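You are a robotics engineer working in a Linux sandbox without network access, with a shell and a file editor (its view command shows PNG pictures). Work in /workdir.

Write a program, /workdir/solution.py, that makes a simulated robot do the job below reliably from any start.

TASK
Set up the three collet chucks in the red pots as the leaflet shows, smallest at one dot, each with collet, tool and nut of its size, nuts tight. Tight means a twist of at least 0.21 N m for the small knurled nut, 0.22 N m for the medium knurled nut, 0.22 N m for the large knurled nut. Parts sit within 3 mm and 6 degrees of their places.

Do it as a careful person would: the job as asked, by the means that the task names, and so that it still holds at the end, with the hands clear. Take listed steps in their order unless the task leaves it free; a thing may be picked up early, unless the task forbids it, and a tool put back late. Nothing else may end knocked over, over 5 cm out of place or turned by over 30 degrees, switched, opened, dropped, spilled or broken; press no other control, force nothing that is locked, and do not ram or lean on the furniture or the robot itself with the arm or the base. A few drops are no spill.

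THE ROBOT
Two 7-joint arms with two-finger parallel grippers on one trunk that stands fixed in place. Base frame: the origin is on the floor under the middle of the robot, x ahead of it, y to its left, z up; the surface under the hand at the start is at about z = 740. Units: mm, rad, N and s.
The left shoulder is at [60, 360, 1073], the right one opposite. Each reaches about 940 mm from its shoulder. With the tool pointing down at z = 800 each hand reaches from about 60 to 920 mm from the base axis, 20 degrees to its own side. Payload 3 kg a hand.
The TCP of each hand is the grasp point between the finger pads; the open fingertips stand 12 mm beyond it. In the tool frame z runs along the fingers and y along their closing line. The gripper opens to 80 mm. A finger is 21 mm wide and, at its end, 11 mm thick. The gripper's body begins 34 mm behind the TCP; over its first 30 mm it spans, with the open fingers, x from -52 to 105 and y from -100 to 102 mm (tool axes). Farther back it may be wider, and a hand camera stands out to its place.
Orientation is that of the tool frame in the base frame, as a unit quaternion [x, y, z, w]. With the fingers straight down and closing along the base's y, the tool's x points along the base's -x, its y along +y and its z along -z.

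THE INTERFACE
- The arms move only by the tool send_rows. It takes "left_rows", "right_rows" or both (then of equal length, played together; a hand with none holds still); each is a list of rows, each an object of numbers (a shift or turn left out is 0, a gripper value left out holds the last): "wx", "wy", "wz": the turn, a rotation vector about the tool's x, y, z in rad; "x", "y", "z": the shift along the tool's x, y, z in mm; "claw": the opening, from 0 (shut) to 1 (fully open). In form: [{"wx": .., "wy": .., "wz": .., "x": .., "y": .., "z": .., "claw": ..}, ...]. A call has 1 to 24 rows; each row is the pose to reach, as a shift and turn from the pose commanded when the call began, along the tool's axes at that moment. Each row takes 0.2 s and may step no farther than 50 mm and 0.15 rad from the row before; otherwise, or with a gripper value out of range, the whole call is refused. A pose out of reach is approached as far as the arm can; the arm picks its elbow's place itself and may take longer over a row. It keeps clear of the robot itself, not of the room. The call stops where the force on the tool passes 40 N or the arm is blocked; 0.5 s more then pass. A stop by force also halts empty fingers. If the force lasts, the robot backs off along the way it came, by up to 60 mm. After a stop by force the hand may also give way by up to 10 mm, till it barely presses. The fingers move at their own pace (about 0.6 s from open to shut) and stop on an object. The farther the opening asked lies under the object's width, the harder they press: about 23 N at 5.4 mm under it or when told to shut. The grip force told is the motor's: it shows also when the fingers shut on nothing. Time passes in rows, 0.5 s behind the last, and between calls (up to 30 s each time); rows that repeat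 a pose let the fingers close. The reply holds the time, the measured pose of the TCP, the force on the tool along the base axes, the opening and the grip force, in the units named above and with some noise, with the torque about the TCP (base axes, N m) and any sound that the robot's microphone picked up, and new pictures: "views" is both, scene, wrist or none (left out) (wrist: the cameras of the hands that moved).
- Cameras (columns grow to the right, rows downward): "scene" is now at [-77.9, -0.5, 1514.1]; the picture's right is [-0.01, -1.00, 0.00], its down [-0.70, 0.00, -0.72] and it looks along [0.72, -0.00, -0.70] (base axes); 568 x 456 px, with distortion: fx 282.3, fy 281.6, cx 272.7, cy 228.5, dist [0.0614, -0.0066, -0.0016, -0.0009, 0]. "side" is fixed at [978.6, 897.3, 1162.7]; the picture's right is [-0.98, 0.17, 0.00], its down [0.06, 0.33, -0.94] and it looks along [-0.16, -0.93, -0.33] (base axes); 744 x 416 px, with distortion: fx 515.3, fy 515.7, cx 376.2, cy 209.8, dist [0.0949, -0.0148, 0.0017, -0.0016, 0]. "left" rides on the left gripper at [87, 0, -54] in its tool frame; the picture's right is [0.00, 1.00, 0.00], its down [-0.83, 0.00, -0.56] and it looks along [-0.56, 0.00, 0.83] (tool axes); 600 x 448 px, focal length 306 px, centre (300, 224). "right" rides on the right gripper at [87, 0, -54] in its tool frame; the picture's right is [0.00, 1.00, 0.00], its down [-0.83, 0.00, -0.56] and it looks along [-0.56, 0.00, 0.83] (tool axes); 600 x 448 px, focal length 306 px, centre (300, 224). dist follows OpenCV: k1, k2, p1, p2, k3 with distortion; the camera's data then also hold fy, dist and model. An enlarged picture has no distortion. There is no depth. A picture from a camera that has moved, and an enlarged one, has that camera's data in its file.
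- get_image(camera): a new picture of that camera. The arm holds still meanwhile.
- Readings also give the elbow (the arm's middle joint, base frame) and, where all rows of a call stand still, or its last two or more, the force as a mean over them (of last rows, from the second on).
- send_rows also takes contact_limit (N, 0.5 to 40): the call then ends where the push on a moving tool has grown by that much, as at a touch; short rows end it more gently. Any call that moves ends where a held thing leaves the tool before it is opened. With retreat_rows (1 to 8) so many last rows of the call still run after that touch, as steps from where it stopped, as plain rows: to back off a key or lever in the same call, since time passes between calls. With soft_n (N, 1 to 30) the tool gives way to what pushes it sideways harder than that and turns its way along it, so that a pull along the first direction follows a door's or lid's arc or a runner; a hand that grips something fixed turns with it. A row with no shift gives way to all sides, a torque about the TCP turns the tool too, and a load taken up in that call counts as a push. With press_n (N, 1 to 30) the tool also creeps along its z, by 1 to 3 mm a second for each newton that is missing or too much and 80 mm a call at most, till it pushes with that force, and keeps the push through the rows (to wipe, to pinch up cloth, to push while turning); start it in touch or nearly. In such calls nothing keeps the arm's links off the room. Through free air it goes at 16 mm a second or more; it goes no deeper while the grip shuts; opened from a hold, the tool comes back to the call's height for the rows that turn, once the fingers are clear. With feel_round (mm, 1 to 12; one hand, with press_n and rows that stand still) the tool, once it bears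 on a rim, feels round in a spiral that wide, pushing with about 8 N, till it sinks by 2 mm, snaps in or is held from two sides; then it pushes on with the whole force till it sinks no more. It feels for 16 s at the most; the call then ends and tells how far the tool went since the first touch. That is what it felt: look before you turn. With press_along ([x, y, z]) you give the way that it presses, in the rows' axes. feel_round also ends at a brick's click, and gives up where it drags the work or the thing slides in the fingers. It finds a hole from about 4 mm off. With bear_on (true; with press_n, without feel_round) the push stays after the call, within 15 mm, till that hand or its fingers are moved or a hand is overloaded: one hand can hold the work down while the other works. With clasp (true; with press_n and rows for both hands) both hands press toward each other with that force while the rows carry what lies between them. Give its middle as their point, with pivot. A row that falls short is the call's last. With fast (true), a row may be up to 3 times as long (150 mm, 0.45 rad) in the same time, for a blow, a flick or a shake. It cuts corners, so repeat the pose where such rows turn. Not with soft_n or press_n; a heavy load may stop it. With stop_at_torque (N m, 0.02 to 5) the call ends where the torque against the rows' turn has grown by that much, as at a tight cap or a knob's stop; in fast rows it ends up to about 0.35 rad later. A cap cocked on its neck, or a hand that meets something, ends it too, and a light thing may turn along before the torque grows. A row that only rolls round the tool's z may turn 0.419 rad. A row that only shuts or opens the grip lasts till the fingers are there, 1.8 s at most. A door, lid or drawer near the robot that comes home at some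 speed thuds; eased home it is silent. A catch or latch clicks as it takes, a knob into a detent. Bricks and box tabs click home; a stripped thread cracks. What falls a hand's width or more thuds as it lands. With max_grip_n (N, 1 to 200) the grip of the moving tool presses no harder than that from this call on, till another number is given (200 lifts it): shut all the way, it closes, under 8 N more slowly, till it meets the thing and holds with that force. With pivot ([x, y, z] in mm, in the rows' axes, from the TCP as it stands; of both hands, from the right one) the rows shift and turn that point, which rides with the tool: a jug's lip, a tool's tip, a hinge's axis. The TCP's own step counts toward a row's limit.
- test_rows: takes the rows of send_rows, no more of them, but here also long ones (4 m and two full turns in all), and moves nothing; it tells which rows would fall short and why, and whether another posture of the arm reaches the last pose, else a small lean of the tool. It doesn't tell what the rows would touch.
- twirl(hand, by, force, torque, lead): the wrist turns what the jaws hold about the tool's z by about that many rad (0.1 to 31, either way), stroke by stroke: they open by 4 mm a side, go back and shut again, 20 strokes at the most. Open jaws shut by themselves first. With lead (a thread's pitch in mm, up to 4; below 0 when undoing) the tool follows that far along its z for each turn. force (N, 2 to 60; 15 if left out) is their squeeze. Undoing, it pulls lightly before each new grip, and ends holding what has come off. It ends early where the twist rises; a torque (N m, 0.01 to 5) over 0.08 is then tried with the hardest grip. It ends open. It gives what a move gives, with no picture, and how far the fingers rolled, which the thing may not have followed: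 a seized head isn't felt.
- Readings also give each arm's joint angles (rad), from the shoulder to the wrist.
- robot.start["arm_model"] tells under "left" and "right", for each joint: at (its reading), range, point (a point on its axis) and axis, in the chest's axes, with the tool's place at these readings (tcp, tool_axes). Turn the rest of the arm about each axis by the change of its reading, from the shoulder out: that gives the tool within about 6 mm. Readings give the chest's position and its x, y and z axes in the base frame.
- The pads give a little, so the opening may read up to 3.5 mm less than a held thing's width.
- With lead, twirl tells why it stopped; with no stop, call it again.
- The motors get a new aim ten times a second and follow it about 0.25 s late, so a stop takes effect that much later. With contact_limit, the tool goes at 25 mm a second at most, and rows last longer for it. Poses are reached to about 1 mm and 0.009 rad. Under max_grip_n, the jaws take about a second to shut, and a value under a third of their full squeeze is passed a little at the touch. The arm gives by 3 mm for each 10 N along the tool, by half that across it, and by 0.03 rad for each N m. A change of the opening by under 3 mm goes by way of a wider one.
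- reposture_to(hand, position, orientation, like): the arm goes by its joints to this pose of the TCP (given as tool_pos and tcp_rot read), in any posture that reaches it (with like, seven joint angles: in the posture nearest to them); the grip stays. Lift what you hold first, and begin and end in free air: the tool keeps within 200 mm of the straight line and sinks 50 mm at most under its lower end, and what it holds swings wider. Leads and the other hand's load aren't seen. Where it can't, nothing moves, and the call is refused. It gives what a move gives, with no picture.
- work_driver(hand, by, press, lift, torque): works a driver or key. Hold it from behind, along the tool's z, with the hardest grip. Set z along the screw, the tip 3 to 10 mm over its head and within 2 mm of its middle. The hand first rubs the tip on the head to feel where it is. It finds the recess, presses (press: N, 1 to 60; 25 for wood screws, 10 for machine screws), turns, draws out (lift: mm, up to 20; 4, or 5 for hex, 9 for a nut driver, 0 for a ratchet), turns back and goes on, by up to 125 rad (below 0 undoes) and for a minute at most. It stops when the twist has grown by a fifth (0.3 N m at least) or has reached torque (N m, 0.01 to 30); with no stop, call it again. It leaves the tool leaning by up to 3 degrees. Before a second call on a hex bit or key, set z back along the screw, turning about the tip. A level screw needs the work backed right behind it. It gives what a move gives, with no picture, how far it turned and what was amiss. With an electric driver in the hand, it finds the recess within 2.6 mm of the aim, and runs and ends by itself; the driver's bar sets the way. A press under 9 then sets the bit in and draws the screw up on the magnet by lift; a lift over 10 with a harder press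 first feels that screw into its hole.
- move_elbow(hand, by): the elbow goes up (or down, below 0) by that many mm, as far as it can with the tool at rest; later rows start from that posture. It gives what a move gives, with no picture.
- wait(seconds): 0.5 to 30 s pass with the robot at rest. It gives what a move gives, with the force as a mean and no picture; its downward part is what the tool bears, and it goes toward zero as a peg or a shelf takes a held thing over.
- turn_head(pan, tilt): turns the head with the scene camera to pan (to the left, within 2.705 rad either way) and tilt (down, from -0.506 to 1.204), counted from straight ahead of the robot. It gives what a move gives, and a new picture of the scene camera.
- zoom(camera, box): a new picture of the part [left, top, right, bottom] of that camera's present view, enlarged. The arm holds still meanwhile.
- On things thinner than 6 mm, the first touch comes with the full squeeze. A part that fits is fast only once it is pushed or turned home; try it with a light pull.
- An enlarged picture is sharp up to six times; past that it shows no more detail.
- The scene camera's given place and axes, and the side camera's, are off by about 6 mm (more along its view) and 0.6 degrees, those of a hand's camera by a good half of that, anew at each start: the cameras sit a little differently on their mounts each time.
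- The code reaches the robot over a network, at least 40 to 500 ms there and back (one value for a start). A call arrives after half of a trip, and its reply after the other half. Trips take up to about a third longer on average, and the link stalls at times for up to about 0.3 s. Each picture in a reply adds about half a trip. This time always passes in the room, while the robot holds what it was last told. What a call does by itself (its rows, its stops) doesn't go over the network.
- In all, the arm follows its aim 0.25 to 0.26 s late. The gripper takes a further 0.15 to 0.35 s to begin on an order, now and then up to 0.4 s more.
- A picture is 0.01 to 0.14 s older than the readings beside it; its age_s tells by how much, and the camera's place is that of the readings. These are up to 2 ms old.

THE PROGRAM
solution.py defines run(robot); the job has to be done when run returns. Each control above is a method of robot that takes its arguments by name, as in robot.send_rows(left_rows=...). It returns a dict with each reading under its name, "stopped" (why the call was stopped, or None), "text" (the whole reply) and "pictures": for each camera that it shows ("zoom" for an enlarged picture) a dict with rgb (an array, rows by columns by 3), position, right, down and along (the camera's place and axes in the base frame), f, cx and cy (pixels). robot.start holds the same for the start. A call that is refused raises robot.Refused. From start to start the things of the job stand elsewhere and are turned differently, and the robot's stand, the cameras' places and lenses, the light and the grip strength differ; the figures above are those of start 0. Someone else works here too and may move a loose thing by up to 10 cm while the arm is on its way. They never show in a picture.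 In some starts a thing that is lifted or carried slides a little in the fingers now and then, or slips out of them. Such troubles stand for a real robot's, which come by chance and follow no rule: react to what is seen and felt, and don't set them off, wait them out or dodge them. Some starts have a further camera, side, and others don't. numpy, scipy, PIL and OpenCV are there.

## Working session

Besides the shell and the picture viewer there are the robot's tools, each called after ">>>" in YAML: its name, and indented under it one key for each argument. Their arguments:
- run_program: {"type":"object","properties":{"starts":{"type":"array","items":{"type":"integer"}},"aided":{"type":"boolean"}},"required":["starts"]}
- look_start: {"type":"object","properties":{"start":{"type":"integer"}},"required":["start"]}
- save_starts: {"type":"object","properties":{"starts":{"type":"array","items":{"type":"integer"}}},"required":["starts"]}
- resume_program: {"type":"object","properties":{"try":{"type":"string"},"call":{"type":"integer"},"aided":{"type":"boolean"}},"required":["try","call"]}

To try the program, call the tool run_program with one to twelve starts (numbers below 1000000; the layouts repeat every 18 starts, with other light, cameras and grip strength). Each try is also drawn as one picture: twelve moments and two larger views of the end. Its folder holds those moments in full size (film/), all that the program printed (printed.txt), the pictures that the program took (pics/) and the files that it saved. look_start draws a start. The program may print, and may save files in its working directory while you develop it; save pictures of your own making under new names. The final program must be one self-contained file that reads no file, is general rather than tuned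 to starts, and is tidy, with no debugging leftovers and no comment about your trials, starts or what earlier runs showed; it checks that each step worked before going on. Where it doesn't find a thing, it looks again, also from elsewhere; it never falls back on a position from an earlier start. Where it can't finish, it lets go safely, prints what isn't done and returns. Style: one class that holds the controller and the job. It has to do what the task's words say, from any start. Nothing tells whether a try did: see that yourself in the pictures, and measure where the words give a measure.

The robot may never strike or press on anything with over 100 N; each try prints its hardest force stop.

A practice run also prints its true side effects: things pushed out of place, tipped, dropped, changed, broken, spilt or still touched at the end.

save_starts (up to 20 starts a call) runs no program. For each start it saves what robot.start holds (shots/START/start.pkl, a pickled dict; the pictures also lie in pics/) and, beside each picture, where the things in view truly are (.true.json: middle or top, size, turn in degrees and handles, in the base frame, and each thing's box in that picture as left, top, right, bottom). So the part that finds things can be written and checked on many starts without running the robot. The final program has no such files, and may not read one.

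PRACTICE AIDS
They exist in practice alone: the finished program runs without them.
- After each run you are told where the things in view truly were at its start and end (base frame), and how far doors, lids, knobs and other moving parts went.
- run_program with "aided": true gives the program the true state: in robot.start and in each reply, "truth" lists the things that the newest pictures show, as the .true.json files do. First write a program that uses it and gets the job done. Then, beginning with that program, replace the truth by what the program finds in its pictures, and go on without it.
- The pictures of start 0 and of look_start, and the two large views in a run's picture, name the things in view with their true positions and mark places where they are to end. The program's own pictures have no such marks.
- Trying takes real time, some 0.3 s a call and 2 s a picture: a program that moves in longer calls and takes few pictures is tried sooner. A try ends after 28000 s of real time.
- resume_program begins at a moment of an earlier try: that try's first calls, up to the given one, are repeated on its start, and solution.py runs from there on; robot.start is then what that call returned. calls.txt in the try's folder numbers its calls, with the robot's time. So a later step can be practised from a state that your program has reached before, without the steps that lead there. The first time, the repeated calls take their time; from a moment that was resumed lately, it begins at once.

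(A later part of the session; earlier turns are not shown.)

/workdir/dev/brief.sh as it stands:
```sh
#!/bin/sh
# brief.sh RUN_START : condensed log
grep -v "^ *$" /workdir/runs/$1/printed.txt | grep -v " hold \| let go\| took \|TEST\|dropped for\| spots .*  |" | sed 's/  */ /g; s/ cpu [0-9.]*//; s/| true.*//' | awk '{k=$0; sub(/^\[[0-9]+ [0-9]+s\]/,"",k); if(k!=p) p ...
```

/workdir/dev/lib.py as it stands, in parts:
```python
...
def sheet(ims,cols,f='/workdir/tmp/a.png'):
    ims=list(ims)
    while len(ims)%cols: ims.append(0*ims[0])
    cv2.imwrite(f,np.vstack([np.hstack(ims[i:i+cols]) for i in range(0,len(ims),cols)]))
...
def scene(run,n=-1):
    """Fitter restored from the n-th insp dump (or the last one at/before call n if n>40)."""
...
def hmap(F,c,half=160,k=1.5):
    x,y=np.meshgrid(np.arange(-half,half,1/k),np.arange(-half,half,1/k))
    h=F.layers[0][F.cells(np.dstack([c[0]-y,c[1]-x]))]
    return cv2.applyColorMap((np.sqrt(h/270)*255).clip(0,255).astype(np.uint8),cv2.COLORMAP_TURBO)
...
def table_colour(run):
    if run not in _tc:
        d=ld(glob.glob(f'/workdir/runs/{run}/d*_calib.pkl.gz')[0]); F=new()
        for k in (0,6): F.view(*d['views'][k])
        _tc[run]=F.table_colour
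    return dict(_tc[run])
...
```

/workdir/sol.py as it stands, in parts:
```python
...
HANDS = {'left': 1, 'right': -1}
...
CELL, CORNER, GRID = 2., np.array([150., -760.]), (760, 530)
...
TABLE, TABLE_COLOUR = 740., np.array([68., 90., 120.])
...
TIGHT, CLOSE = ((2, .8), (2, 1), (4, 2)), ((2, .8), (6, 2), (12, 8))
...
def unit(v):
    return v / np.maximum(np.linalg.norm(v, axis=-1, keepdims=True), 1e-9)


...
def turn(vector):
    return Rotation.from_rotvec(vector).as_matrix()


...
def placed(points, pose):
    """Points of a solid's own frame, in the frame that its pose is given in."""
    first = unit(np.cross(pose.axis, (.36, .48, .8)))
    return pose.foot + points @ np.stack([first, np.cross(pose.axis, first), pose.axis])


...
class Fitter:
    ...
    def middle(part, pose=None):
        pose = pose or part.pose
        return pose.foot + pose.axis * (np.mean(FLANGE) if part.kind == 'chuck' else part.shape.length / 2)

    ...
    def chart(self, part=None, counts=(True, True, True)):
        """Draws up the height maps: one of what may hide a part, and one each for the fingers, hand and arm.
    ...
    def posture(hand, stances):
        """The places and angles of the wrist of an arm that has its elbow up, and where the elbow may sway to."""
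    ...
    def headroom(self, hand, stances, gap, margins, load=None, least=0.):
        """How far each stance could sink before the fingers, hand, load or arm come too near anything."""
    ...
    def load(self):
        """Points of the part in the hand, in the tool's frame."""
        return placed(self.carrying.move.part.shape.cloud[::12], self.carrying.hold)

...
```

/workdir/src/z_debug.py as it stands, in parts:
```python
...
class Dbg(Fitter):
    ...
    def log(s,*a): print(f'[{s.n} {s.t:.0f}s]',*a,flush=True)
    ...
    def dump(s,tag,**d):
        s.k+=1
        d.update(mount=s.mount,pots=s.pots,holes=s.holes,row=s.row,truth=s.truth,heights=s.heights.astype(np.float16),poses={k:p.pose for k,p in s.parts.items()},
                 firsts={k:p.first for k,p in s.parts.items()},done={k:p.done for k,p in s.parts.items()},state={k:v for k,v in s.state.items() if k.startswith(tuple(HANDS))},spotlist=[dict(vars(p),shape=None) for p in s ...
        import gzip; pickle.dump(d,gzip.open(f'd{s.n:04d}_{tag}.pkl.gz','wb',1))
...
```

```bash
cd /workdir; for s in 9 84 10 87 73 75 59 61; do echo == $s $(grep "TIGHT \| wring" runs/037_start$s/printed.txt | sed 's/.*phi//; s/.*wring//; s/strokes//' | tr '\n' ' '); done; for s in 84 10 75 61; do echo == $s; sh dev/brief.sh 037_start$s 150 | sed -n '/DROP/,/FAILED/p' | grep -v "insp tool \[[0-9. -]* 871.\] *$" | sed 's/^\[\([0-9]*\) [0-9]*s\]/\1/' | tail -32; done
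```

```text
== 9 0.11 13 17.0 0.23 11 19.0 0.23 10 21.0
== 84 0.33 4 14.0 0.33 4 18.0
== 10 0.11 13 19.0 0.23 10 18.0
== 87 0.33 4 14.0 0.33 4 16.0 0.33 4 20.0
== 73 0.23 10 23.0 0.33 5 16.0 0.33 4 16.0
== 75 0.33 4 16.0 0.33 4 19.0
== 59 0.23 10 23.0 0.33 6 19.0 0.33 4 14.0
== 61 0.33 4 14.0 0.33 4 19.0
== 84
955 NOPLAN small tool
960 ESCAPE small tool left [812.21 53.52 756.36 0.01 -0.5 0. ] [18. 0.1 0. ] [ 438.44 -186.01 758.09 0.01 -0.5 0. ] 72
961 send_rows stopped in row 8 (left hand): the arm was blocked (forearm on something outside); the commanded pose [817.8, 52.8, 815.3] [0.5, 
the left hand did not get through: stopped in row 8 (left hand): the arm was blocked (forearm on something outside); the commanded pose is now the mea
976 = small tool [832. 54. 744.] t90 m0.42 E[-1.4 0.7 -0.1] tt90
976 NOPLAN small tool
982 ESCAPE small tool left [818.03 52.96 756.5 0.05 -0.5 0. ] [11.98 0.62 0. ] [438.71 145.39 758.1 -2.04 -0.5 0. ] 72
983 send_rows stopped in row 8 (left hand): the arm was blocked (forearm on something outside); the commanded pose [818.8, 54.5, 808.1] [-0.4,
the left hand did not get through: stopped in row 8 (left hand): the arm was blocked (forearm on something outside); the commanded pose is now the mea
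998 = small tool [832. 54. 744.] t90 m0.38 E[-1.4 0.9 -0.1] tt90
998 NOPLAN small tool
1004 ESCAPE small tool left [818.01 53.19 756.5 0.05 -0.5 0. ] [11.98 0.64 0. ] [438.71 145.39 758.1 -2.04 -0.5 0. ] 72
1005 send_rows stopped in row 9 (left hand): the arm was blocked (forearm on something outside); the commanded pose [824.1, 51.2, 816.1] [0.1,
the left hand did not get through: stopped in row 9 (left hand): the arm was blocked (forearm on something outside); the commanded pose is now the mea
1020 = small tool [831. 53. 744.] t98 m0.42 E[-1.7 -0.4 -0.2] tt90
no way was found to grip the small tool; trying again
1034 = small tool [831. 52. 743.] t94 m0.38 E[-1.8 -0.6 -0.6] tt90
1037 ESCAPE small tool left [812.09 52.61 755.67 -0.01 -0.35 0. ] [18. -0.2 0. ] [ 440.97 -185.45 758.19 -2.63 -0.35 0. ] 72
the hand did not get down to the small tool; trying again
1045 SHORT left [813.2 52.8 819. -0.01 -0.36 -0. ] [-2.4 -1.2 -6.5 -0.01 0.01 0. ] [0.506, 1.045, -0.147, 1.223, -0.038, 0.559, 0.468]
1059 = small tool [827. 54. 755.] t96 m0.30 E[-6.2 0.9 11.4] tt90
1059 NOPLAN small tool
1062 ESCAPE small tool right [806.68 53.94 757.9 3.14 0.7 0. ] [18. 0. -0.] [436.19 35.05 756.74 2.62 0.7 0. ] 73
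1064 send_rows stopped in row 15 (right hand): the arm was blocked (forearm on something outside); the commanded po [780.3, 6.6, 809.7] [0.5, 
the right hand did not get through: stopped in row 15 (right hand): the arm was blocked (forearm on something outside); the commanded pose is now the 
1082 = small tool [832. 53. 742.] t90 m0.55 E[-1. 0.3 -1.9] tt90
1082 NOPLAN small tool
1083 ESCAPE small tool left [812.28 52.89 756.52 -3.12 0.55 0. ] [18. 0.33 -0. ] [ 438.54 -186.88 758.55 -2.6 0.55 0. ] 72
1084 SHORT left [812.28 52.89 818.84 -3.12 0.55 0. ] [2.12 0.31 4.26 0.01 0. 0.01] [0.408, 0.997, -0.038, 1.339, -0.55, 0.342, -2.241]
1085 send_rows stopped in row 1 (left hand): the arm was blocked (forearm on something outside); the commanded pose [814.6, 52.6, 816.5] [0.2,
the left hand did not get through: stopped in row 1 (left hand): the arm was blocked (forearm on something outside); the commanded pose is now the mea
1086 FAILED small tool [833.0, 53.0, 744.0] 90
== 10
794 SHORT right [ 828.3 -114.8 983.7 1.94 0.02 -0.01] [ -1.9 -0.7 -38.6 0. 0. 0. ] [0.222, 1.225, 0.347, 0.456, -0.344, 1.478, -1.566]
806 = large tool [881. -94. 745.] t89 m0.51 E[ 1.1 -0. -1. ] tt90
806 NOPLAN large tool
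no way was found to grip the large tool; trying again
818 = large tool [880. -95. 746.] t90 m0.54 E[ 0.4 -0.5 -0.1] tt90
818 NOPLAN large tool
no way was found to grip the large tool; trying again
832 = large tool [881. -94. 745.] t89 m0.53 E[ 0.7 0.1 -0.5] tt90
832 NOPLAN large tool
no way was found to grip the large tool; trying again
845 = large tool [880. -95. 747.] t91 m0.50 E[ 0.2 -0.8 0.7] tt90
845 NOPLAN large tool
no way was found to grip the large tool; trying again
859 = large tool [880. -94. 746.] t90 m0.49 E[ 0.3 -0.3 -0.1] tt90
859 NOPLAN large tool
no way was found to grip the large tool; trying again
873 = large tool [880. -94. 746.] t89 m0.53 E[ 0.4 -0.1 -0.5] tt90
873 NOPLAN large tool
no way was found to grip the large tool; trying again
887 = large tool [881. -94. 746.] t90 m0.49 E[ 0.6 -0.3 -0.1] tt90
887 NOPLAN large tool
no way was found to grip the large tool; trying again
901 = large tool [880. -95. 747.] t91 m0.52 E[ 0.3 -0.8 0.5] tt90
901 NOPLAN large tool
no way was found to grip the large tool; trying again
915 = large tool [881. -95. 746.] t91 m0.50 E[ 0.6 -0.6 0.2] tt90
915 NOPLAN large tool
no way was found to grip the large tool; trying again
929 = large tool [881. -94. 745.] t89 m0.53 E[ 0.9 0.2 -0.9] tt90
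929 NOPLAN large tool
no way was found to grip the large tool; trying again
931 FAILED large tool [880.0, -94.0, 746.0] 90
== 75
no way was found to grip the medium tool; trying again
791 = medium tool [863. 32. 746.] t90 m0.64 E[-0.4 0.7 0.9] tt90
791 NOPLAN medium tool
no way was found to grip the medium tool; trying again
804 = medium tool [864. 31. 745.] t89 m0.62 E[ 0.7 0.2 -0.2] tt90
804 NOPLAN medium tool
no way was found to grip the medium tool; trying again
815 = medium tool [864. 31. 745.] t90 m0.63 E[ 0.6 0. -0.1] tt90
815 NOPLAN medium tool
no way was found to grip the medium tool; trying again
826 = medium tool [863. 31. 745.] t90 m0.64 E[0.4 0.5 0.3] tt90
826 NOPLAN medium tool
no way was found to grip the medium tool; trying again
837 = medium tool [864. 31. 745.] t90 m0.64 E[ 0.7 0. -0.2] tt90
837 NOPLAN medium tool
no way was found to grip the medium tool; trying again
848 = medium tool [863. 32. 746.] t90 m0.64 E[-0.1 0.7 1. ] tt90
848 NOPLAN medium tool
no way was found to grip the medium tool; trying again
860 = medium tool [863. 31. 745.] t89 m0.61 E[0.2 0.5 0.4] tt90
860 NOPLAN medium tool
no way was found to grip the medium tool; trying again
871 = medium tool [863. 32. 746.] t90 m0.63 E[-0.2 0.7 1. ] tt90
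871 NOPLAN medium tool
no way was found to grip the medium tool; trying again
884 = medium tool [864. 31. 745.] t89 m0.58 E[ 1.1 -0.1 -0.5] tt90
884 NOPLAN medium tool
no way was found to grip the medium tool; trying again
895 = medium tool [863. 31. 745.] t90 m0.63 E[0.4 0.3 0. ] tt90
895 NOPLAN medium tool
no way was found to grip the medium tool; trying again
896 FAILED medium tool [863.0, 31.0, 745.0] 90
== 61
923 NOPLAN small tool
924 ESCAPE small tool right [812.15 -70.15 754.65 0.12 -0.2 0. ] [11.91 1.47 0. ] [488.52 64.39 754.65 3.79 -0.2 0. ] 72
932 SHORT right [812.18 -70.32 754.65 0.12 -0.2 0. ] [ 2.62 1.12 6.75 -0. -0.01 0.01] [0.469, 1.208, -0.159, 1.014, 0.141, 0.724, 0.213]
the hand did not get down to the small tool; trying again
933 SHORT right [814.8 -69.2 821.4 0.12 -0.21 0.01] [-4.2 -0.2 -9. 0.01 0.01 -0.01] [0.482, 1.082, -0.164, 1.105, 0.127, 0.773, 0.211]
944 = small tool [825. -69. 744.] t90 m0.68 E[-0.3 0.4 0. ] tt90
945 ESCAPE small tool right [812.17 -70.14 754.65 0.12 -0.2 0. ] [11.91 1.48 0. ] [488.52 64.39 754.65 3.79 -0.2 0. ] 72
952 SHORT right [812.3 -70.3 757.65 0.12 -0.2 0. ] [ 0.4 0.9 4.15 0. -0.01 0. ] [0.508, 1.203, -0.218, 1.031, 0.215, 0.726, 0.178]
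953 SHORT right [812.3 -70.3 754.65 0.12 -0.2 0. ] [ 1.9 1.2 5.75 -0. -0.01 0. ] [0.506, 1.216, -0.22, 1.009, 0.213, 0.735, 0.183]
the hand did not get down to the small tool; trying again
954 SHORT right [814.2 -69.1 820.4 0.12 -0.21 0. ] [ -3.2 -2. -10.1 0. 0.02 -0.01] [0.518, 1.098, -0.229, 1.091, 0.197, 0.791, 0.182]
965 = small tool [825. -69. 744.] t90 m0.67 E[-0.2 0.4 0.2] tt90
965 NOPLAN small tool
966 ESCAPE small tool right [812.21 -70.18 754.65 0.12 -0.2 0. ] [11.91 1.48 0. ] [488.51 64.39 754.65 3.79 -0.2 0. ] 72
973 SHORT right [812.1 -70.35 757.65 0.12 -0.2 0. ] [ 2.4 1.45 4.45 -0. -0.01 0. ] [0.48, 1.21, -0.175, 1.009, 0.152, 0.737, 0.209]
974 SHORT right [812.1 -70.35 754.65 0.12 -0.2 0. ] [ 2.1 0.85 5.05 0. -0.01 0.01] [0.473, 1.211, -0.166, 1.011, 0.155, 0.73, 0.197]
the hand did not get down to the small tool; trying again
975 SHORT right [814.2 -69.5 819.7 0.13 -0.21 0.01] [-4.5 -2.6 -9. 0. 0.01 -0.01] [0.485, 1.079, -0.173, 1.115, 0.143, 0.771, 0.194]
986 = small tool [825. -69. 744.] t90 m0.68 E[-0.3 0.5 0.1] tt90
986 NOPLAN small tool
987 ESCAPE small tool right [812.14 -70.08 754.65 0.12 -0.2 0. ] [11.91 1.48 0. ] [488.52 64.39 754.65 3.79 -0.2 0. ] 72
989 SHORT right [812.14 -70.08 803.12 0.12 -0.2 0. ] [ -5.14 -0.32 131.38 1.47 0.24 -0. ] [0.372, 1.206, 0.028, 0.492, -0.068, 1.459, -1.206]
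the right hand did not get through: out of reach; trying again
990 SHORT right [807. -70.4 994.5 1.6 0.04 -0. ] [ -1.6 -0.3 -44.6 -0. 0. 0. ] [0.374, 1.204, 0.024, 0.454, -0.066, 1.497, -1.208]
1001 = small tool [825. -69. 744.] t90 m0.68 E[-0.4 0.4 0.3] tt90
1001 NOPLAN small tool
1002 ESCAPE small tool right [812.03 -70.18 754.65 0.12 -0.2 0. ] [11.91 1.48 0. ] [488.52 64.39 754.65 3.79 -0.2 0. ] 72
1009 SHORT right [812.16 -70.23 757.65 0.12 -0.2 0. ] [ 2.04 0.53 5.05 -0. -0.01 0.01] [0.485, 1.199, -0.183, 1.03, 0.171, 0.719, 0.199]
1010 SHORT right [812.16 -70.23 754.65 0.12 -0.2 0. ] [ 2.64 1.13 6.45 0. -0.01 0. ] [0.485, 1.213, -0.183, 1.007, 0.168, 0.731, 0.199]
the hand did not get down to the small tool; trying again
1011 SHORT right [814.8 -69.1 821.1 0.13 -0.21 0. ] [ -3.6 -1.5 -12.1 0.01 0.01 -0.01] [0.518, 1.1, -0.227, 1.091, 0.199, 0.785, 0.175]
1011 FAILED small tool [825.0, -69.0, 744.0] 90
```

```bash
cd /workdir && grep -n "^96[01] \|^98[23] \|^106[34] \|^108[45] " runs/037_start84/log.txt | cut -c1-330; echo; grep "^93[012] " runs/037_start61/log.txt | cut -c1-250; ls runs/037_start84/film runs/037_start84/pics | tail -22 | tr '\n' ' '; cat > dev/y8.py <<'E'
from lib import *
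ims=[]
for run,n,k in (('037_start84',976,0),('037_start10',806,2),('037_start75',791,1),('037_start61',944,0)):
    F,d=scene(run,n); F.table_colour=table_colour(run); p=F.parts['tool',k]; p.pose=d['fits'][0]; F.chart()
    ims.append(cv2.resize(hmap(F,np.array([720,F.middle(p)[1]]),260,.77),(400,400)))
    for s in d['shots'][:1]:
        im=s[1]['rgb'][...,::-1]; ims.append(cv2.resize((255*(im/255.)**.7).astype(np.uint8)[:,76:-76],(400,400),interpolation=cv2.INTER_AREA))
sheet(ims,4)
E
python3 dev/y8.py
```

```text
534:961 1358 send_rows left 8  [817.8   52.8  815.3   -0.02  -0.48  -0.01] [0.5, -0.1, 0.4] 80.0 0.1 [0.557, 1.038, -0.218, 1.306, -0.04, 0.367, 0.508] [336.1, 208.1, 1164.8] stopped in row 8 (left hand): the arm was blocked (forearm on something outside); the commanded pose is now the measured one
540:983 1378 send_rows left 8  [818.8   54.5  808.1    0.01  -0.46  -0.01] [-0.4, -0.1, -0.5] 80.0 0.1 [0.553, 1.061, -0.22, 1.269, -0.038, 0.408, 0.536] [339.6, 210.4, 1156.7] stopped in row 8 (left hand): the arm was blocked (forearm on something outside); the commanded pose is now the measured one
568:1063 1466 send_rows right 15  [ 534.9  -283.2   873.8     1.64    0.29   -0.  ] [0.1, 0.1, 0.3] 79.8 0.1 [-0.358, 0.215, 0.567, 2.398, -0.646, 0.709, -0.913] [200.7, -366.5, 1366.1] 
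569:1064 1470 send_rows right 15  [780.3    6.6  809.7    2.99   0.66   0.01] [0.5, 0.3, -0.2] 79.8 0.0 [0.183, 1.082, 0.459, 1.276, -1.417, 0.668, -1.583] [362.3, -267.7, 1158.2] stopped in row 15 (right hand): the arm was blocked (forearm on something outside); the commanded pose is now the measured one
579:1084 1508 send_rows left 8  [814.4   53.2  823.1   -3.12   0.55   0.01] [-0.3, 0.0, -0.7] 80.1 0.1 [0.408, 0.997, -0.038, 1.339, -0.55, 0.342, -2.241] [347.5, 241.8, 1176.7] 
580:1085 1509 send_rows left 1  [814.6   52.6  816.5   -3.12   0.55   0.01] [0.2, -0.8, -0.5] 80.1 0.0 [0.41, 1.009, -0.042, 1.332, -0.557, 0.332, -2.232] [348.7, 238.6, 1170.4] stopped in row 1 (left hand): the arm was blocked (forearm on something outside); the commanded pose is now the measured one

930 1262 send_rows right 1  [812.9  -70.4  794.8    0.12  -0.2   -0.  ] [-0.1, -0.4, -0.5] 72.2 0.1 [0.482, 1.126, -0.171, 1.075, 0.134, 0.757, 0.209] [350.8, -225.5, 1137.2] 
931 1264 send_rows right 8 6 [814.2  -70.4  761.     0.12  -0.2    0.  ] [-0.1, -0.5, -0.4] 72.2 0.0 [0.469, 1.206, -0.159, 1.012, 0.138, 0.737, 0.211] [354.3, -222.1, 1109.3] 
932 1265 send_rows right 1 4 [814.8  -69.2  761.4    0.12  -0.21   0.01] [0.9, -0.5, -0.4] 72.2 0.0 [0.469, 1.208, -0.159, 1.014, 0.141, 0.724, 0.213] [354.3, -222.1, 1109.3] 
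899_zoom.json 899_zoom.png 908_zoom.json 908_zoom.png 920_zoom.json 920_zoom.png 930_zoom.json 930_zoom.png 940_zoom.json 940_zoom.png 949_zoom.json 949_zoom.png 954_zoom.json 954_zoom.png 966_zoom.json 966_zoom.png 976_zoom.json 976_zoom.png 989_zoom.json 989_zoom.png 998_zoom.json 998_zoom.png 
```

View /workdir/tmp/a.png

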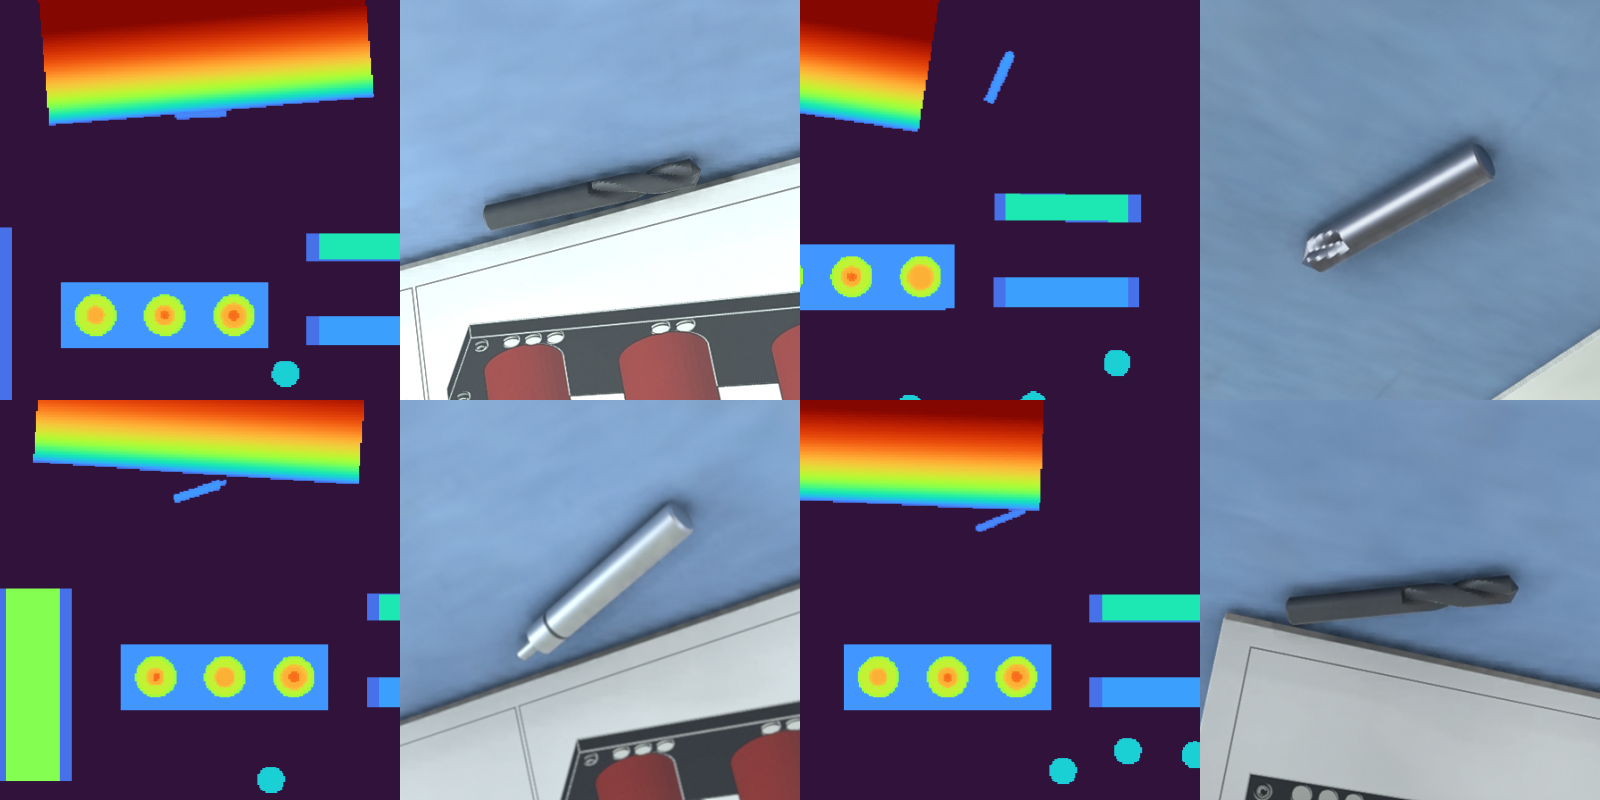

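```bash
cd /workdir && python3 - <<'E'
import pickle,numpy as np
np.set_printoptions(linewidth=200,suppress=True,precision=3)
d=pickle.load(open('shots/0/start.pkl','rb')); m=d['arm_model']
for h in ('left','right'):
    print(h,{k:v for k,v in m[h].items() if k!='joints'})
    for j in m[h]['joints']: print('  ',j)
E
grep -h "arm was blocked" runs/0*/log.txt | sed 's/.*(\([a-z ]* on [a-z ]*\)).*/\1/' | sort | uniq -c; grep "arm was blocked (forearm\|arm was blocked (upper\|arm was blocked (elbow\|arm was blocked (wrist" runs/0*/log.txt | sed 's/stopped in.*blocked//; s/; the comm.*//; s/  */ /g' | cut -c1-260
```

```text
left {'at': [0.31433, 0.35395, 0.04992, 1.69925, -0.01955, 1.08891, 0.37036], 'range': [[-2.86234, 2.86234], [-1.72788, 1.72788], [-2.86234, 2.86234], [0.10472, 3.03687], [-2.86234, 2.86234], [-0.57596, 3.12414], [-3.64774, 2.07694]], 'point': [[60.0, 360.0, 0.0], [60.0, 360.0, 0.0], [164.1, 326.1, 296.4], [236.4, 298.3, 267.9], [589.8, 162.8, 163.0], [589.8, 162.8, 163.0], [671.8, 131.0, 56.0]], 'axis': [[0.0, 0.0, -1.0], [0.3092, 0.951, 0.0], [-0.3296, 0.1072, -0.938], [0.3534, 0.9353, -0.0173], [-0.8261, 0.3207, 0.4634], [0.3619, 0.9322, 0.0], [-0.0001, 0.0, 1.0]], 'slides': [False, False, False, False, False, False, False], 'tcp': [671.9, 131.0, -44.0], 'tool_axes': [[-1.0, 0.0, -0.0001], [0.0, 1.0, 0.0], [0.0001, 0.0, -1.0]]}
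     18 forearm on something outside
runs/019_start0/log.txt:323 606 send_rows right 8 6 [598.9 243.1 799.8 3.14 0.19] [1.0, -1.4, -0.7] 37.4 0.1 [0.515, 1.321, 0.75, 0.878, -0.99, 1.093, -1.934] (forearm on something outside)
runs/019_start0/log.txt:341 641 send_rows right 8 6 [597.4 243.2 799.7 3.14 0.18] [0.5, 0.5, 0.0] 37.2 0.0 [0.51, 1.328, 0.77, 0.876, -1.004, 1.101, -1.937] (forearm on something outside)
runs/019_start0/log.txt:359 676 send_rows right 8 6 [597.4 242.3 797.9 3.14 0.19] [0.2, -1.0, 0.1] 36.8 0.0 [0.506, 1.326, 0.766, 0.883, -1.004, 1.098, -1.937] (forearm on something outside)
runs/019_start0/log.txt:377 710 send_rows right 8 6 [592.5 245. 789.6 3.14 0.18] [0.4, 0.4, 1.2] 37.2 0.1 [0.508, 1.339, 0.775, 0.888, -1.018, 1.091, -1.923] (forearm on something outside)
runs/019_start0/log.txt:395 744 send_rows right 8 6 [593.8 242.8 790.8 3.14 0.18] [-0.1, 0.9, 0.6] 37.0 0.1 [0.49, 1.347, 0.808, 0.892, -1.054, 1.103, -1.916] (forearm on something outside)
runs/019_start0/log.txt:413 778 send_rows right 8 6 [592.6 243.1 792.2 3.14 0.18] [0.6, 0.4, 0.0] 37.1 0.1 [0.471, 1.354, 0.845, 0.904, -1.086, 1.11, -1.908] (forearm on something outside)
runs/019_start0/log.txt:431 811 send_rows right 8 6 [591.3 244.9 789.2 3.14 0.18] [0.8, 0.3, 0.7] 37.2 0.2 [0.475, 1.356, 0.84, 0.906, -1.091, 1.1, -1.899] (forearm on something outside)
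runs/019_start0/log.txt:449 844 send_rows right 8 6 [593.1 243.6 789.2 3.14 0.18] [-0.5, -0.2, -0.3] 36.8 0.1 [0.471, 1.37, 0.862, 0.89, -1.11, 1.119, -1.908] (forearm on something outside)
runs/027_start1/log.txt:934 1284 send_rows right 1 4 [ 844. -104.7 770.9 -0.21 -0.42 0.01] [0.1, 0.0, 0.5] 39.7 0.0 [0.483, 1.194, -0.232, 1.096, -0.037, 0.515, 0.674] [354.8, -228.5, 1114.7] (forearm on something outside)
runs/037_start84/log.txt:618 890 send_rows left 1 [810.8 62.5 799.6 -3.15 0.55 0. ] [0.9, 0.1, 0.3] 79.4 0.0 [0.482, 1.026, -0.147, 1.372, -0.382, 0.258, -2.363] [343.7, 224.8, 1168.7] (forearm on something outside)
runs/037_start84/log.txt:872 1266 send_rows left 8 [815.3 55.2 802.4 -0.04 -0.44 -0.01] [0.2, -0.1, 0.6] 80.0 0.1 [0.543, 1.059, -0.202, 1.285, 0.002, 0.398, 0.438] [338.8, 209.3, 1159.4] (forearm on something outside)
runs/037_start84/log.txt:920 1320 send_rows left 9 [823.5 49.9 816.4 0.04 -0.49 -0.02] [-0.1, 0.5, -0.5] 80.0 0.0 [0.583, 1.066, -0.258, 1.26, -0.028, 0.389, 0.581] [335.0, 202.3, 1156.1] (forearm on something outside)
runs/037_start84/log.txt:940 1337 send_rows left 9 [818.9 52.2 815.4 -0.01 -0.49 -0.02] [0.0, 1.4, -0.3] 80.0 0.1 [0.559, 1.044, -0.222, 1.299, -0.035, 0.363, 0.51] [334.2, 204.4, 1163.4] (forearm on something outside)
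runs/037_start84/log.txt:961 1358 send_rows left 8 [817.8 52.8 815.3 -0.02 -0.48 -0.01] [0.5, -0.1, 0.4] 80.0 0.1 [0.557, 1.038, -0.218, 1.306, -0.04, 0.367, 0.508] [336.1, 208.1, 1164.8] (forearm on something outside)
runs/037_start84/log.txt:983 1378 send_rows left 8 [818.8 54.5 808.1 0.01 -0.46 -0.01] [-0.4, -0.1, -0.5] 80.0 0.1 [0.553, 1.061, -0.22, 1.269, -0.038, 0.408, 0.536] [339.6, 210.4, 1156.7] (forearm on something outside)
runs/037_start84/log.txt:1005 1400 send_rows left 9 [824.1 51.2 816.1 0.04 -0.49 -0.02] [0.1, 0.0, -0.2] 80.0 0.0 [0.576, 1.065, -0.25, 1.26, -0.047, 0.391, 0.588] [333.9, 206.6, 1154.1] (forearm on something outside)
runs/037_start84/log.txt:1064 1470 send_rows right 15 [780.3 6.6 809.7 2.99 0.66 0.01] [0.5, 0.3, -0.2] 79.8 0.0 [0.183, 1.082, 0.459, 1.276, -1.417, 0.668, -1.583] [362.3, -267.7, 1158.2] (forearm on something outside)
runs/037_start84/log.txt:1085 1509 send_rows left 1 [814.6 52.6 816.5 -3.12 0.55 0.01] [0.2, -0.8, -0.5] 80.1 0.0 [0.41, 1.009, -0.042, 1.332, -0.557, 0.332, -2.232] [348.7, 238.6, 1170.4] (forearm on something outside)Traceback (most recent call last):
  File "<stdin>", line 6, in <module>
KeyError: 'joints'
```

```bash
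cd /workdir && cat > dev/fk.py <<'E'
from lib import *
import re,ast
AM=pickle.load(open('/workdir/shots/0/start.pkl','rb'))['arm_model']; CH=np.array([0,0,1073.])
def fk(h,q):
    m=AM[h]; R,t=np.eye(3),np.zeros(3); P=[];A=[]
    for p,a,at,x in zip(m['point'],m['axis'],m['at'],q):
        p,a=R@p+t,R@unit(np.array(a)); P.append(p+CH); A.append(a); r=turn(a*(x-at)); R,t=r@R,r@(t-p)+p
    return np.array(P),np.array(A),R@m['tcp']+t+CH
def rows(f):
    for l in open(f):
        m=re.match(r'(\d+) (\d+) (\w+) (left|right) \d+ \S* ?\[([^\]]*)\] (\[[^\]]*\]) (\S+) (\S+) (\[[^\]]*\])(.*)',l)
        if m: yield int(m[1]),m[3],m[4],np.array(m[5].split(),float),ast.literal_eval(m[9]),m[10]
if __name__=='__main__':
  for run in ('027_start1','037_start84'):
    for n,name,h,st,q,rest in rows(f'/workdir/runs/{run}/log.txt'):
        if 'forearm' not in rest: continue
        F,d=scene(run,n); P,A,tcp=fk(h,q); w,e=P[4],P[3]; ax=unit(A[4]*np.sign(A[4]@(w-e))); side=A[5]*np.sign(A[5][1]); up=np.cross(ax,side)
        arm=F.posture(h,st[None]); print(n,h,'tcp err',tcp-st[:3],'wrist',w,'model',arm.wrist[0]-w,'q5',q[4],'room',F.headroom(h,st[None],80,TIGHT))
        pts=np.vstack([placed(p.shape.cloud,p.pose) for p in F.parts.values() if p.pose]); 
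        u=unit(w-e); s=np.clip((pts-e)@u,0,393); dd=np.linalg.norm(pts-e-s[:,None]*u,axis=1); i=dd.argmin()
        s2=np.clip((w-pts)@ax,0,384); d2=np.linalg.norm(pts-w+s2[:,None]*ax,axis=1); j=d2.argmin()
        print('     line',pts[i],round(dd[i]),round(393-s[i]),'| axis',pts[j],round(d2[j]),'link5 frame (back,side,up)',np.array([-ax,side,up])@(pts[j]-w))
E
python3 dev/fk.py
```

```text
934 right tcp err [-0.02 -0.09 -0.52] wrist [ 688.96 -130.42  931.24] model [  6.72 -12.24   4.44] q5 -0.037 room [-0.37]
     line [672.53 -56.03 855.59] 107 0 | axis [672.53 -56.03 855.59] 107 link5 frame (back,side,up) [-48.01  90.64 -31.72]
618 left tcp err [ 0.16 -0.63  0.75] wrist [649.33 124.77 943.52] model [11.4  11.52  6.5 ] q5 -0.382 room [43.08]
     line [578.66 104.17 866.41] 106 6 | axis [579.1  102.86 866.41] 107 link5 frame (back,side,up) [-13.63 -86.15 -61.24]
872 left tcp err [-0.6   0.03 -0.73] wrist [655.77 100.57 954.27] model [ 9.29 14.11  4.6 ] q5 0.002 room [41.12]
     line [572.11  99.77 904.  ] 88 42 | axis [572.11  99.77 904.  ] 94 link5 frame (back,side,up) [ 24.48 -44.65 -83.27]
920 left tcp err [0.58 0.52 0.51] wrist [658.57  94.42 962.75] model [11.2  15.93  6.31] q5 -0.028 room [47.53]
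     line [572.11  99.77 904.  ] 95 44 | axis [572.11  99.77 904.  ] 102 link5 frame (back,side,up) [ 25.39 -48.08 -89.43]
940 left tcp err [-0.03  0.07 -0.54] wrist [654.49  99.76 960.88] model [10.32 16.39  5.38] q5 -0.035 room [50.8]
     line [572.11  99.77 904.  ] 93 38 | axis [572.11  99.77 904.  ] 98 link5 frame (back,side,up) [ 19.94 -48.72 -85.14]
961 left tcp err [-0.54 -0.09 -0.21] wrist [653.74 100.09 962.11] model [10.88 15.17  5.6 ] q5 -0.04 room [50.71]
     line [572.11  99.77 904.  ] 93 36 | axis [572.11  99.77 904.  ] 99 link5 frame (back,side,up) [ 18.29 -49.08 -85.41]
983 left tcp err [0.57 0.9  0.33] wrist [658.73  99.24 959.67] model [ 8.82 14.    4.21] q5 -0.038 room [42.84]
     line [572.11  99.77 904.  ] 94 43 | axis [572.11  99.77 904.  ] 100 link5 frame (back,side,up) [ 25.03 -50.01 -86.46]
1005 left tcp err [-0.08  0.14  0.16] wrist [659.06  95.58 962.65] model [11.16 15.9   6.04] q5 -0.047 room [43.39]
     line [572.11  99.77 904.  ] 95 44 | axis [572.11  99.77 904.  ] 102 link5 frame (back,side,up) [ 25.42 -50.38 -88.5 ]
1064 right tcp err [0.2  0.3  0.27] wrist [641.7  -60.4  973.69] model [-4.23  1.6  -3.  ] q5 -1.417 room [52.45]
     line [574.31   6.23 898.5 ] 121 0 | axis [574.31   6.23 898.5 ] 121 link5 frame (back,side,up) [-43.97 106.92  35.62]
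1085 left tcp err [0.05 0.06 0.38] wrist [658.14 119.9  963.71] model [3.59 2.91 2.1 ] q5 -0.557 room [59.45]
     line [571.75 100.95 904.  ] 102 31 | axis [572.11  99.77 904.  ] 106 link5 frame (back,side,up) [ 11.46 -93.66 -49.66]
```

```bash
cd /workdir && cat > dev/y9.py <<'E'
from fk import *
out=[]
for f in sorted(glob.glob('/workdir/runs/0[23]*/log.txt')):
    run=f.split('/')[3]
    if run<'025' or not glob.glob(f'/workdir/runs/{run}/d*_calib.pkl.gz'): continue
    ns=[int(x.split('/d')[-1][:4]) for x in sorted(glob.glob(f'/workdir/runs/{run}/d*_insp.pkl.gz'))]; last=None
    for n,name,h,st,q,rest in rows(f):
        if not ns or n<max(ns[0],41): continue
        P,A,tcp=fk(h,q); w,e=P[4],P[3]
        if w[2]>1000: continue
        k=max(x for x in ns if x<=n)
        if k!=last:
            try: F,d=scene(run,k)
            except Exception: continue
            last=k; F.spots=[]
            for p in F.parts.values():
                if not p.done: p.pose=None
            F.chart(); ij=np.argwhere(F.layers[0]>20); pts=np.c_[CORNER+CELL*ij[:,::-1],TABLE+F.layers[0][tuple(ij.T)]]
        ax=unit(A[4]*np.sign(A[4]@(w-e))); side=A[5]*np.sign(A[5][1]); up=np.cross(ax,side)
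        L=(pts-w)@np.array([-ax,side*HANDS[h],up]).T; r=np.linalg.norm(L-np.c_[L[:,0].clip(0,300),0*L[:,:2]],axis=1); i=r.argmin()
        if r[i]<125: out.append((run,n,h,r[i],L[i],'forearm' in rest,pts[i]))
pickle.dump(out,open('/workdir/tmp/near.pkl','wb'))
print(len(out))
for o in sorted(out,key=lambda o:o[3])[:70]: print(o[0],o[1],o[2],round(o[3]),o[4].round(),'BLOCKED'*o[5],o[6].round())
E
export OMP_NUM_THREADS=1 OPENBLAS_NUM_THREADS=1; timeout 560 python3 dev/y9.py
```

```text
253
028_start21 542 left 52 [ 30.  14. -51.]  [622.  92. 908.]
028_start21 543 left 52 [ 30.  14. -51.]  [622.  92. 908.]
033_start43 183 right 53 [ 21. -29. -44.]  [622. -92. 908.]
028_start21 541 left 54 [ 30.  14. -52.]  [622.  92. 908.]
033_start43 182 right 54 [ 21. -29. -46.]  [622. -92. 908.]
033_start43 184 right 57 [ 30. -33. -47.]  [622. -92. 908.]
033_start43 185 right 57 [ 30. -33. -47.]  [622. -92. 908.]
033_start43 220 right 58 [ 16. -57.  11.]  [624. -94. 899.]
033_start43 221 right 58 [ 16. -57.  11.]  [624. -94. 899.]
033_start43 219 right 58 [ 13. -57.  13.]  [624. -94. 899.]
033_start43 218 right 59 [ 17. -57.  16.]  [622. -92. 908.]
029_start43 765 right 65 [-51. -25. -32.]  [ 618. -100.  870.]
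028_start21 544 left 65 [ 12.  32. -56.]  [622.  92. 908.]
029_start43 764 right 66 [-51. -25. -33.]  [ 618. -100.  870.]
033_start43 222 right 66 [ -1. -66.   3.]  [622. -92. 908.]
036_start87 527 left 66 [-17. -48. -43.]  [622.  60. 908.]
036_start87 528 left 66 [-17. -48. -43.]  [622.  60. 908.]
028_start21 535 left 68 [-11.  11. -66.]  [622.  92. 908.]
029_start43 763 right 68 [-53. -23. -34.]  [ 618. -100.  870.]
033_start43 214 right 69 [ -7. -68.  -4.]  [622. -92. 908.]
026_start10 977 right 70 [-30. -55. -31.]  [622.   8. 908.]
028_start21 540 left 70 [  5.  40. -58.]  [622.  92. 908.]
028_start21 537 left 70 [  6.  38. -59.]  [622.  92. 908.]
037_start84 522 left 70 [ 55.  -6. -70.]  [572.  98. 908.]
036_start87 526 left 71 [-18. -50. -47.]  [622.  60. 908.]
026_start10 976 right 71 [-28. -56. -33.]  [622.   8. 908.]
033_start43 217 right 71 [ -9. -70.  -5.]  [622. -92. 908.]
033_start41 194 right 72 [-24. -67.  -1.]  [622. -42. 908.]
033_start41 195 right 72 [-22. -68.   1.]  [622. -42. 908.]
037_start61 853 right 72 [ 29. -29. -65.]  [622. -92. 908.]
037_start61 952 right 73 [ 26. -30. -66.]  [622. -92. 908.]
037_start61 852 right 73 [ 29. -29. -67.]  [622. -92. 908.]
037_start84 523 left 73 [ 55.  -7. -72.]  [572.  98. 908.]
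037_start61 890 right 73 [ 30. -30. -66.]  [622. -92. 908.]
026_start10 975 right 73 [-29. -56. -36.]  [622.   8. 908.]
037_start61 953 right 73 [ 29. -30. -66.]  [622. -92. 908.]
037_start61 889 right 73 [ 29. -30. -66.]  [622. -92. 908.]
037_start61 911 right 74 [ 28. -34. -66.]  [622. -92. 908.]
037_start61 1010 right 74 [ 29. -33. -66.]  [622. -92. 908.]
037_start61 910 right 74 [ 27. -34. -66.]  [622. -92. 908.]
037_start61 974 right 74 [ 29. -35. -65.]  [622. -92. 908.]
037_start61 817 right 74 [ 27. -34. -66.]  [622. -92. 908.]
033_start41 197 right 74 [ -9. -72. -13.]  [622. -42. 908.]
033_start41 198 right 74 [ -9. -72. -13.]  [622. -42. 908.]
037_start61 932 right 75 [ 28. -36. -66.]  [622. -92. 908.]
037_start61 1009 right 75 [ 26. -34. -67.]  [622. -92. 908.]
033_start41 196 right 75 [-10. -73. -12.]  [622. -42. 908.]
037_start61 973 right 75 [ 28. -34. -67.]  [622. -92. 908.]
037_start61 816 right 75 [ 28. -35. -66.]  [622. -92. 908.]
026_start14 605 right 75 [-30. -58. -37.]  [ 578. -146.  870.]
037_start61 796 right 75 [ 26. -35. -66.]  [622. -92. 908.]
026_start14 604 right 75 [-30. -58. -37.]  [ 578. -146.  870.]
037_start84 521 left 76 [ 55. -11. -75.]  [572.  98. 908.]
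028_start21 536 left 76 [ -3.  47. -60.]  [622.  92. 908.]
037_start61 931 right 76 [ 27. -36. -67.]  [622. -92. 908.]
037_start61 795 right 76 [ 27. -36. -67.]  [622. -92. 908.]
026_start14 603 right 77 [-33. -58. -38.]  [ 576. -148.  870.]
037_start84 850 left 77 [ 56. -40. -66.]  [572. 102. 908.]
037_start84 852 left 77 [ 61. -40. -66.]  [572. 102. 908.]
037_start84 851 left 78 [ 61. -39. -67.]  [572. 102. 908.]
037_start84 1044 left 79 [ 58. -39. -68.]  [572. 102. 908.]
037_start61 544 right 79 [ 18. -50. -61.]  [622. -92. 908.]
037_start61 543 right 80 [ 13. -49. -63.]  [622. -92. 908.]
037_start84 849 left 81 [ 54. -41. -70.]  [572. 102. 908.]
037_start84 1043 left 81 [ 57. -40. -71.]  [572. 102. 908.]
033_start43 181 right 82 [ -2. -32. -75.]  [622. -92. 908.]
037_start61 546 right 82 [ 27. -49. -65.]  [622. -92. 908.]
037_start61 545 right 82 [ 28. -49. -66.]  [622. -92. 908.]
025_start12 606 left 85 [-32. -39. -68.]  [572.  12. 904.]
037_start84 618 left 86 [ 21. -76. -40.] BLOCKED [572. 102. 908.]
```

```bash
cd /workdir && sed -i 's/if not p.done: p.pose=None/if not p.done: p.pose=p.first=None/; s/^for o in sorted(out,key=lambda o:o\[3\])\[:70\]: print/seen=set()\nfor o in sorted(out,key=lambda o:o[3])[:150]:\n  key=(o[0],tuple((o[4]\/12).round()))\n  if key not in seen and o[3]<100: seen.add(key); print/' dev/y9.py; export OMP_NUM_THREADS=1 OPENBLAS_NUM_THREADS=1; timeout 560 python3 dev/y9.py; grep -h SHORT runs/02[5-9]*/printed.txt runs/03[3-6]*/printed.txt | sed 's/  */ /g' | cut -c1-200 | head -20
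```

```text
156
028_start21 542 left 69 [ -1.  44. -53.]  [628.  94. 864.]
028_start21 541 left 72 [ -1.  45. -56.]  [628.  94. 864.]
029_start43 765 right 72 [-60. -14. -38.]  [ 618. -106.  856.]
037_start61 853 right 76 [ 20. -29. -70.]  [626. -92. 899.]
037_start61 911 right 78 [ 20. -33. -70.]  [626. -92. 899.]
037_start61 1009 right 78 [ 18. -33. -71.]  [626. -92. 899.]
037_start84 850 left 80 [ 53. -42. -68.]  [572. 100. 904.]
037_start84 852 left 80 [ 58. -42. -68.]  [572. 100. 904.]
037_start84 851 left 81 [ 58. -42. -69.]  [572. 100. 904.]
026_start14 605 right 81 [-43. -53. -44.]  [ 582. -152.  856.]
026_start14 604 right 82 [-44. -54. -42.]  [ 584. -150.  856.]
028_start21 544 left 89 [-20.  61. -61.]  [628.  92. 865.]
028_start21 535 left 93 [-36.  46. -72.]  [626.  96. 865.]
036_start87 527 left 95 [-46. -39. -73.]  [630.  68. 866.]
037_start84 872 left 95 [ 25. -44. -83.] BLOCKED [572. 100. 904.]
026_start10 977 right 96 [-57. -44. -63.]  [626.  -2. 866.]
028_start21 537 left 96 [-22.  69. -64.]  [626.  94. 866.]
037_start84 522 left 97 [ 22. -12. -97.]  [580.  98. 866.]
029_start43 766 right 98 [-82.  -8. -54.]  [ 618. -106.  856.]
026_start10 975 right 99 [-56. -45. -68.]  [626.  -2. 866.]
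037_start61 796 right 100 [ -6. -32. -95.]  [632. -94. 866.]
[425 633s] SHORT left [ 729.25 -139.6 937.3 -0.79 -0.43 0. ] [-0.25 2.3 4.3 -0.01 -0. 0. ] [0.674, 0.866, -0.058, 1.234, 0.18, 0.616, -0.269]
[186 326s] SHORT left [ 498.16 -132.28 884.18 -1.05 -0.01 0. ] [ 1.54 -0.32 -4.18 0. 0. 0. ] [0.902, 0.564, -0.066, 1.784, 0.051, 0.787, -0.234]
[638 1091s] SHORT right [652.91 179.48 972.5 3.67 0.3 0. ] [-0.41 -5.98 -0.1 -1.46 -0.28 0.01] [0.738, 1.136, -0.002, 0.52, -0.016, 1.492, -1.463]
[81 140s] SHORT left [489.39 66.98 910.62 -0.52 0. 0. ] [-4.99 3.72 -3.52 0.01 0.01 -0. ] [-0.155, 0.216, 0.745, 2.335, -0.236, 0.67, 0.246]
[431 702s] SHORT right [479.78 49.52 981.34 3.14 0. 0. ] [-0.38 4.58 0.66 -0.01 -0. -0. ] [-1.702, -0.281, 2.445, 2.019, 0.229, 0.915, -2.513]
[58 90s] SHORT right [600.85 131.99 910.62 2.62 0. 0. ] [ 3.05 1.31 4.18 -0. -0. 0. ] [0.33, 0.838, 0.574, 1.346, -0.469, 1.098, -1.644]
[386 496s] SHORT right [ 350. -520. 1080. 0.6 0. 0. ] [ 0.8 -1.8 -4.9 -0. 0. 0. ] [-0.548, -0.691, 0.037, 2.697, 0.026, 1.138, -1.129]
[519 670s] SHORT right [ 587.58 -224.2 1048.27 -1.1 0.38 0. ] [ 1.42 1. -4.07 0. 0.01 -0. ] [-0.342, 0.108, 0.497, 2.019, 0.344, 1.178, 1.1]
[551 716s] SHORT left [570.02 -89.82 851.07 -0. 0. 0. ] [-1.92 -1.98 4.73 -0. 0.01 -0. ] [0.415, 0.7, 0.36, 1.67, -0.305, 0.833, 0.904]
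[670 862s] SHORT left [ 350. 520. 1080. -0.6 0. 0. ] [-4.6 0.7 -1.7 0.01 0. -0. ] [-0.07, -0.771, -0.396, 2.691, -0.291, 1.199, -0.843]
[1043 1379s] SHORT right [ 571.4 -127.1 949.1 2.62 0.46 -0. ] [ 1.6 -5.5 -1.3 -0.01 -0. 0. ] [0.709, 0.147, -0.248, 2.3, -0.702, 0.553, -1.571]
[1103 1463s] SHORT right [ 687.89 -28.65 1048.27 2.6 0.38 0. ] [ 1.51 1.15 4.03 -0. -0. -0. ] [0.049, 0.515, 0.637, 1.555, -0.733, 1.103, -1.677]
[79 125s] SHORT right [ 350. -520. 1080. 0.6 0. 0. ] [ 0.7 -0.7 4.4 -0. 0. 0. ] [-0.517, -0.7, 0.01, 2.677, 0.007, 1.168, -1.108]
[689 1065s] SHORT left [ 404.17 357.06 1064.04 -0.3 0.16 0. ] [ 0.43 -4.56 -0.24 -0. -0. -0.01] [-0.195, -0.548, 0.216, 2.588, 0.072, 1.239, -0.351]
[1778 2706s] SHORT right [ 659.71 -330.21 842.24 2.88 -0.09 0. ] [ 1.29 1.31 4.46 0. -0. -0. ] [-0.026, 0.515, 0.077, 1.953, -0.016, 0.761, -2.829]
[1958 3010s] SHORT left [ 455.1 -191.6 823.8 0.51 0.01 -0. ] [ 0.3 0.4 -4.8 -0. 0. 0.01] [0.86, 0.728, 0.098, 1.677, -0.086, 0.744, 1.504]
[255 336s] SHORT right [ 675.16 -332.2 846.07 1.83 0. 0. ] [ 4.44 -0.5 -1.97 0. -0. -0. ] [-0.232, 0.553, 0.284, 1.943, -0.232, 0.679, -1.642]
[614 827s] SHORT right [ 404.17 -357.06 1064.04 0.3 0.16 0. ] [ 3.13 -1.34 4.26 0. -0. -0. ] [-0.061, -0.534, 0.082, 2.576, -0.005, 1.244, -0.295]
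[22 33s] SHORT left [ 687.89 28.65 1048.27 -2.6 0.38 0. ] [ 4.21 0.35 1.93 -0. -0. -0.01] [0.297, 0.461, 0.314, 1.562, -0.565, 1.035, -1.766]
[31 46s] SHORT left [ 350. 520. 1080. -0.6 0. 0. ] [ 2.2 3.3 4.1 -0.01 -0. -0. ] [-0.513, -0.689, 0.003, 2.672, 0.003, 1.162, -1.119]
```

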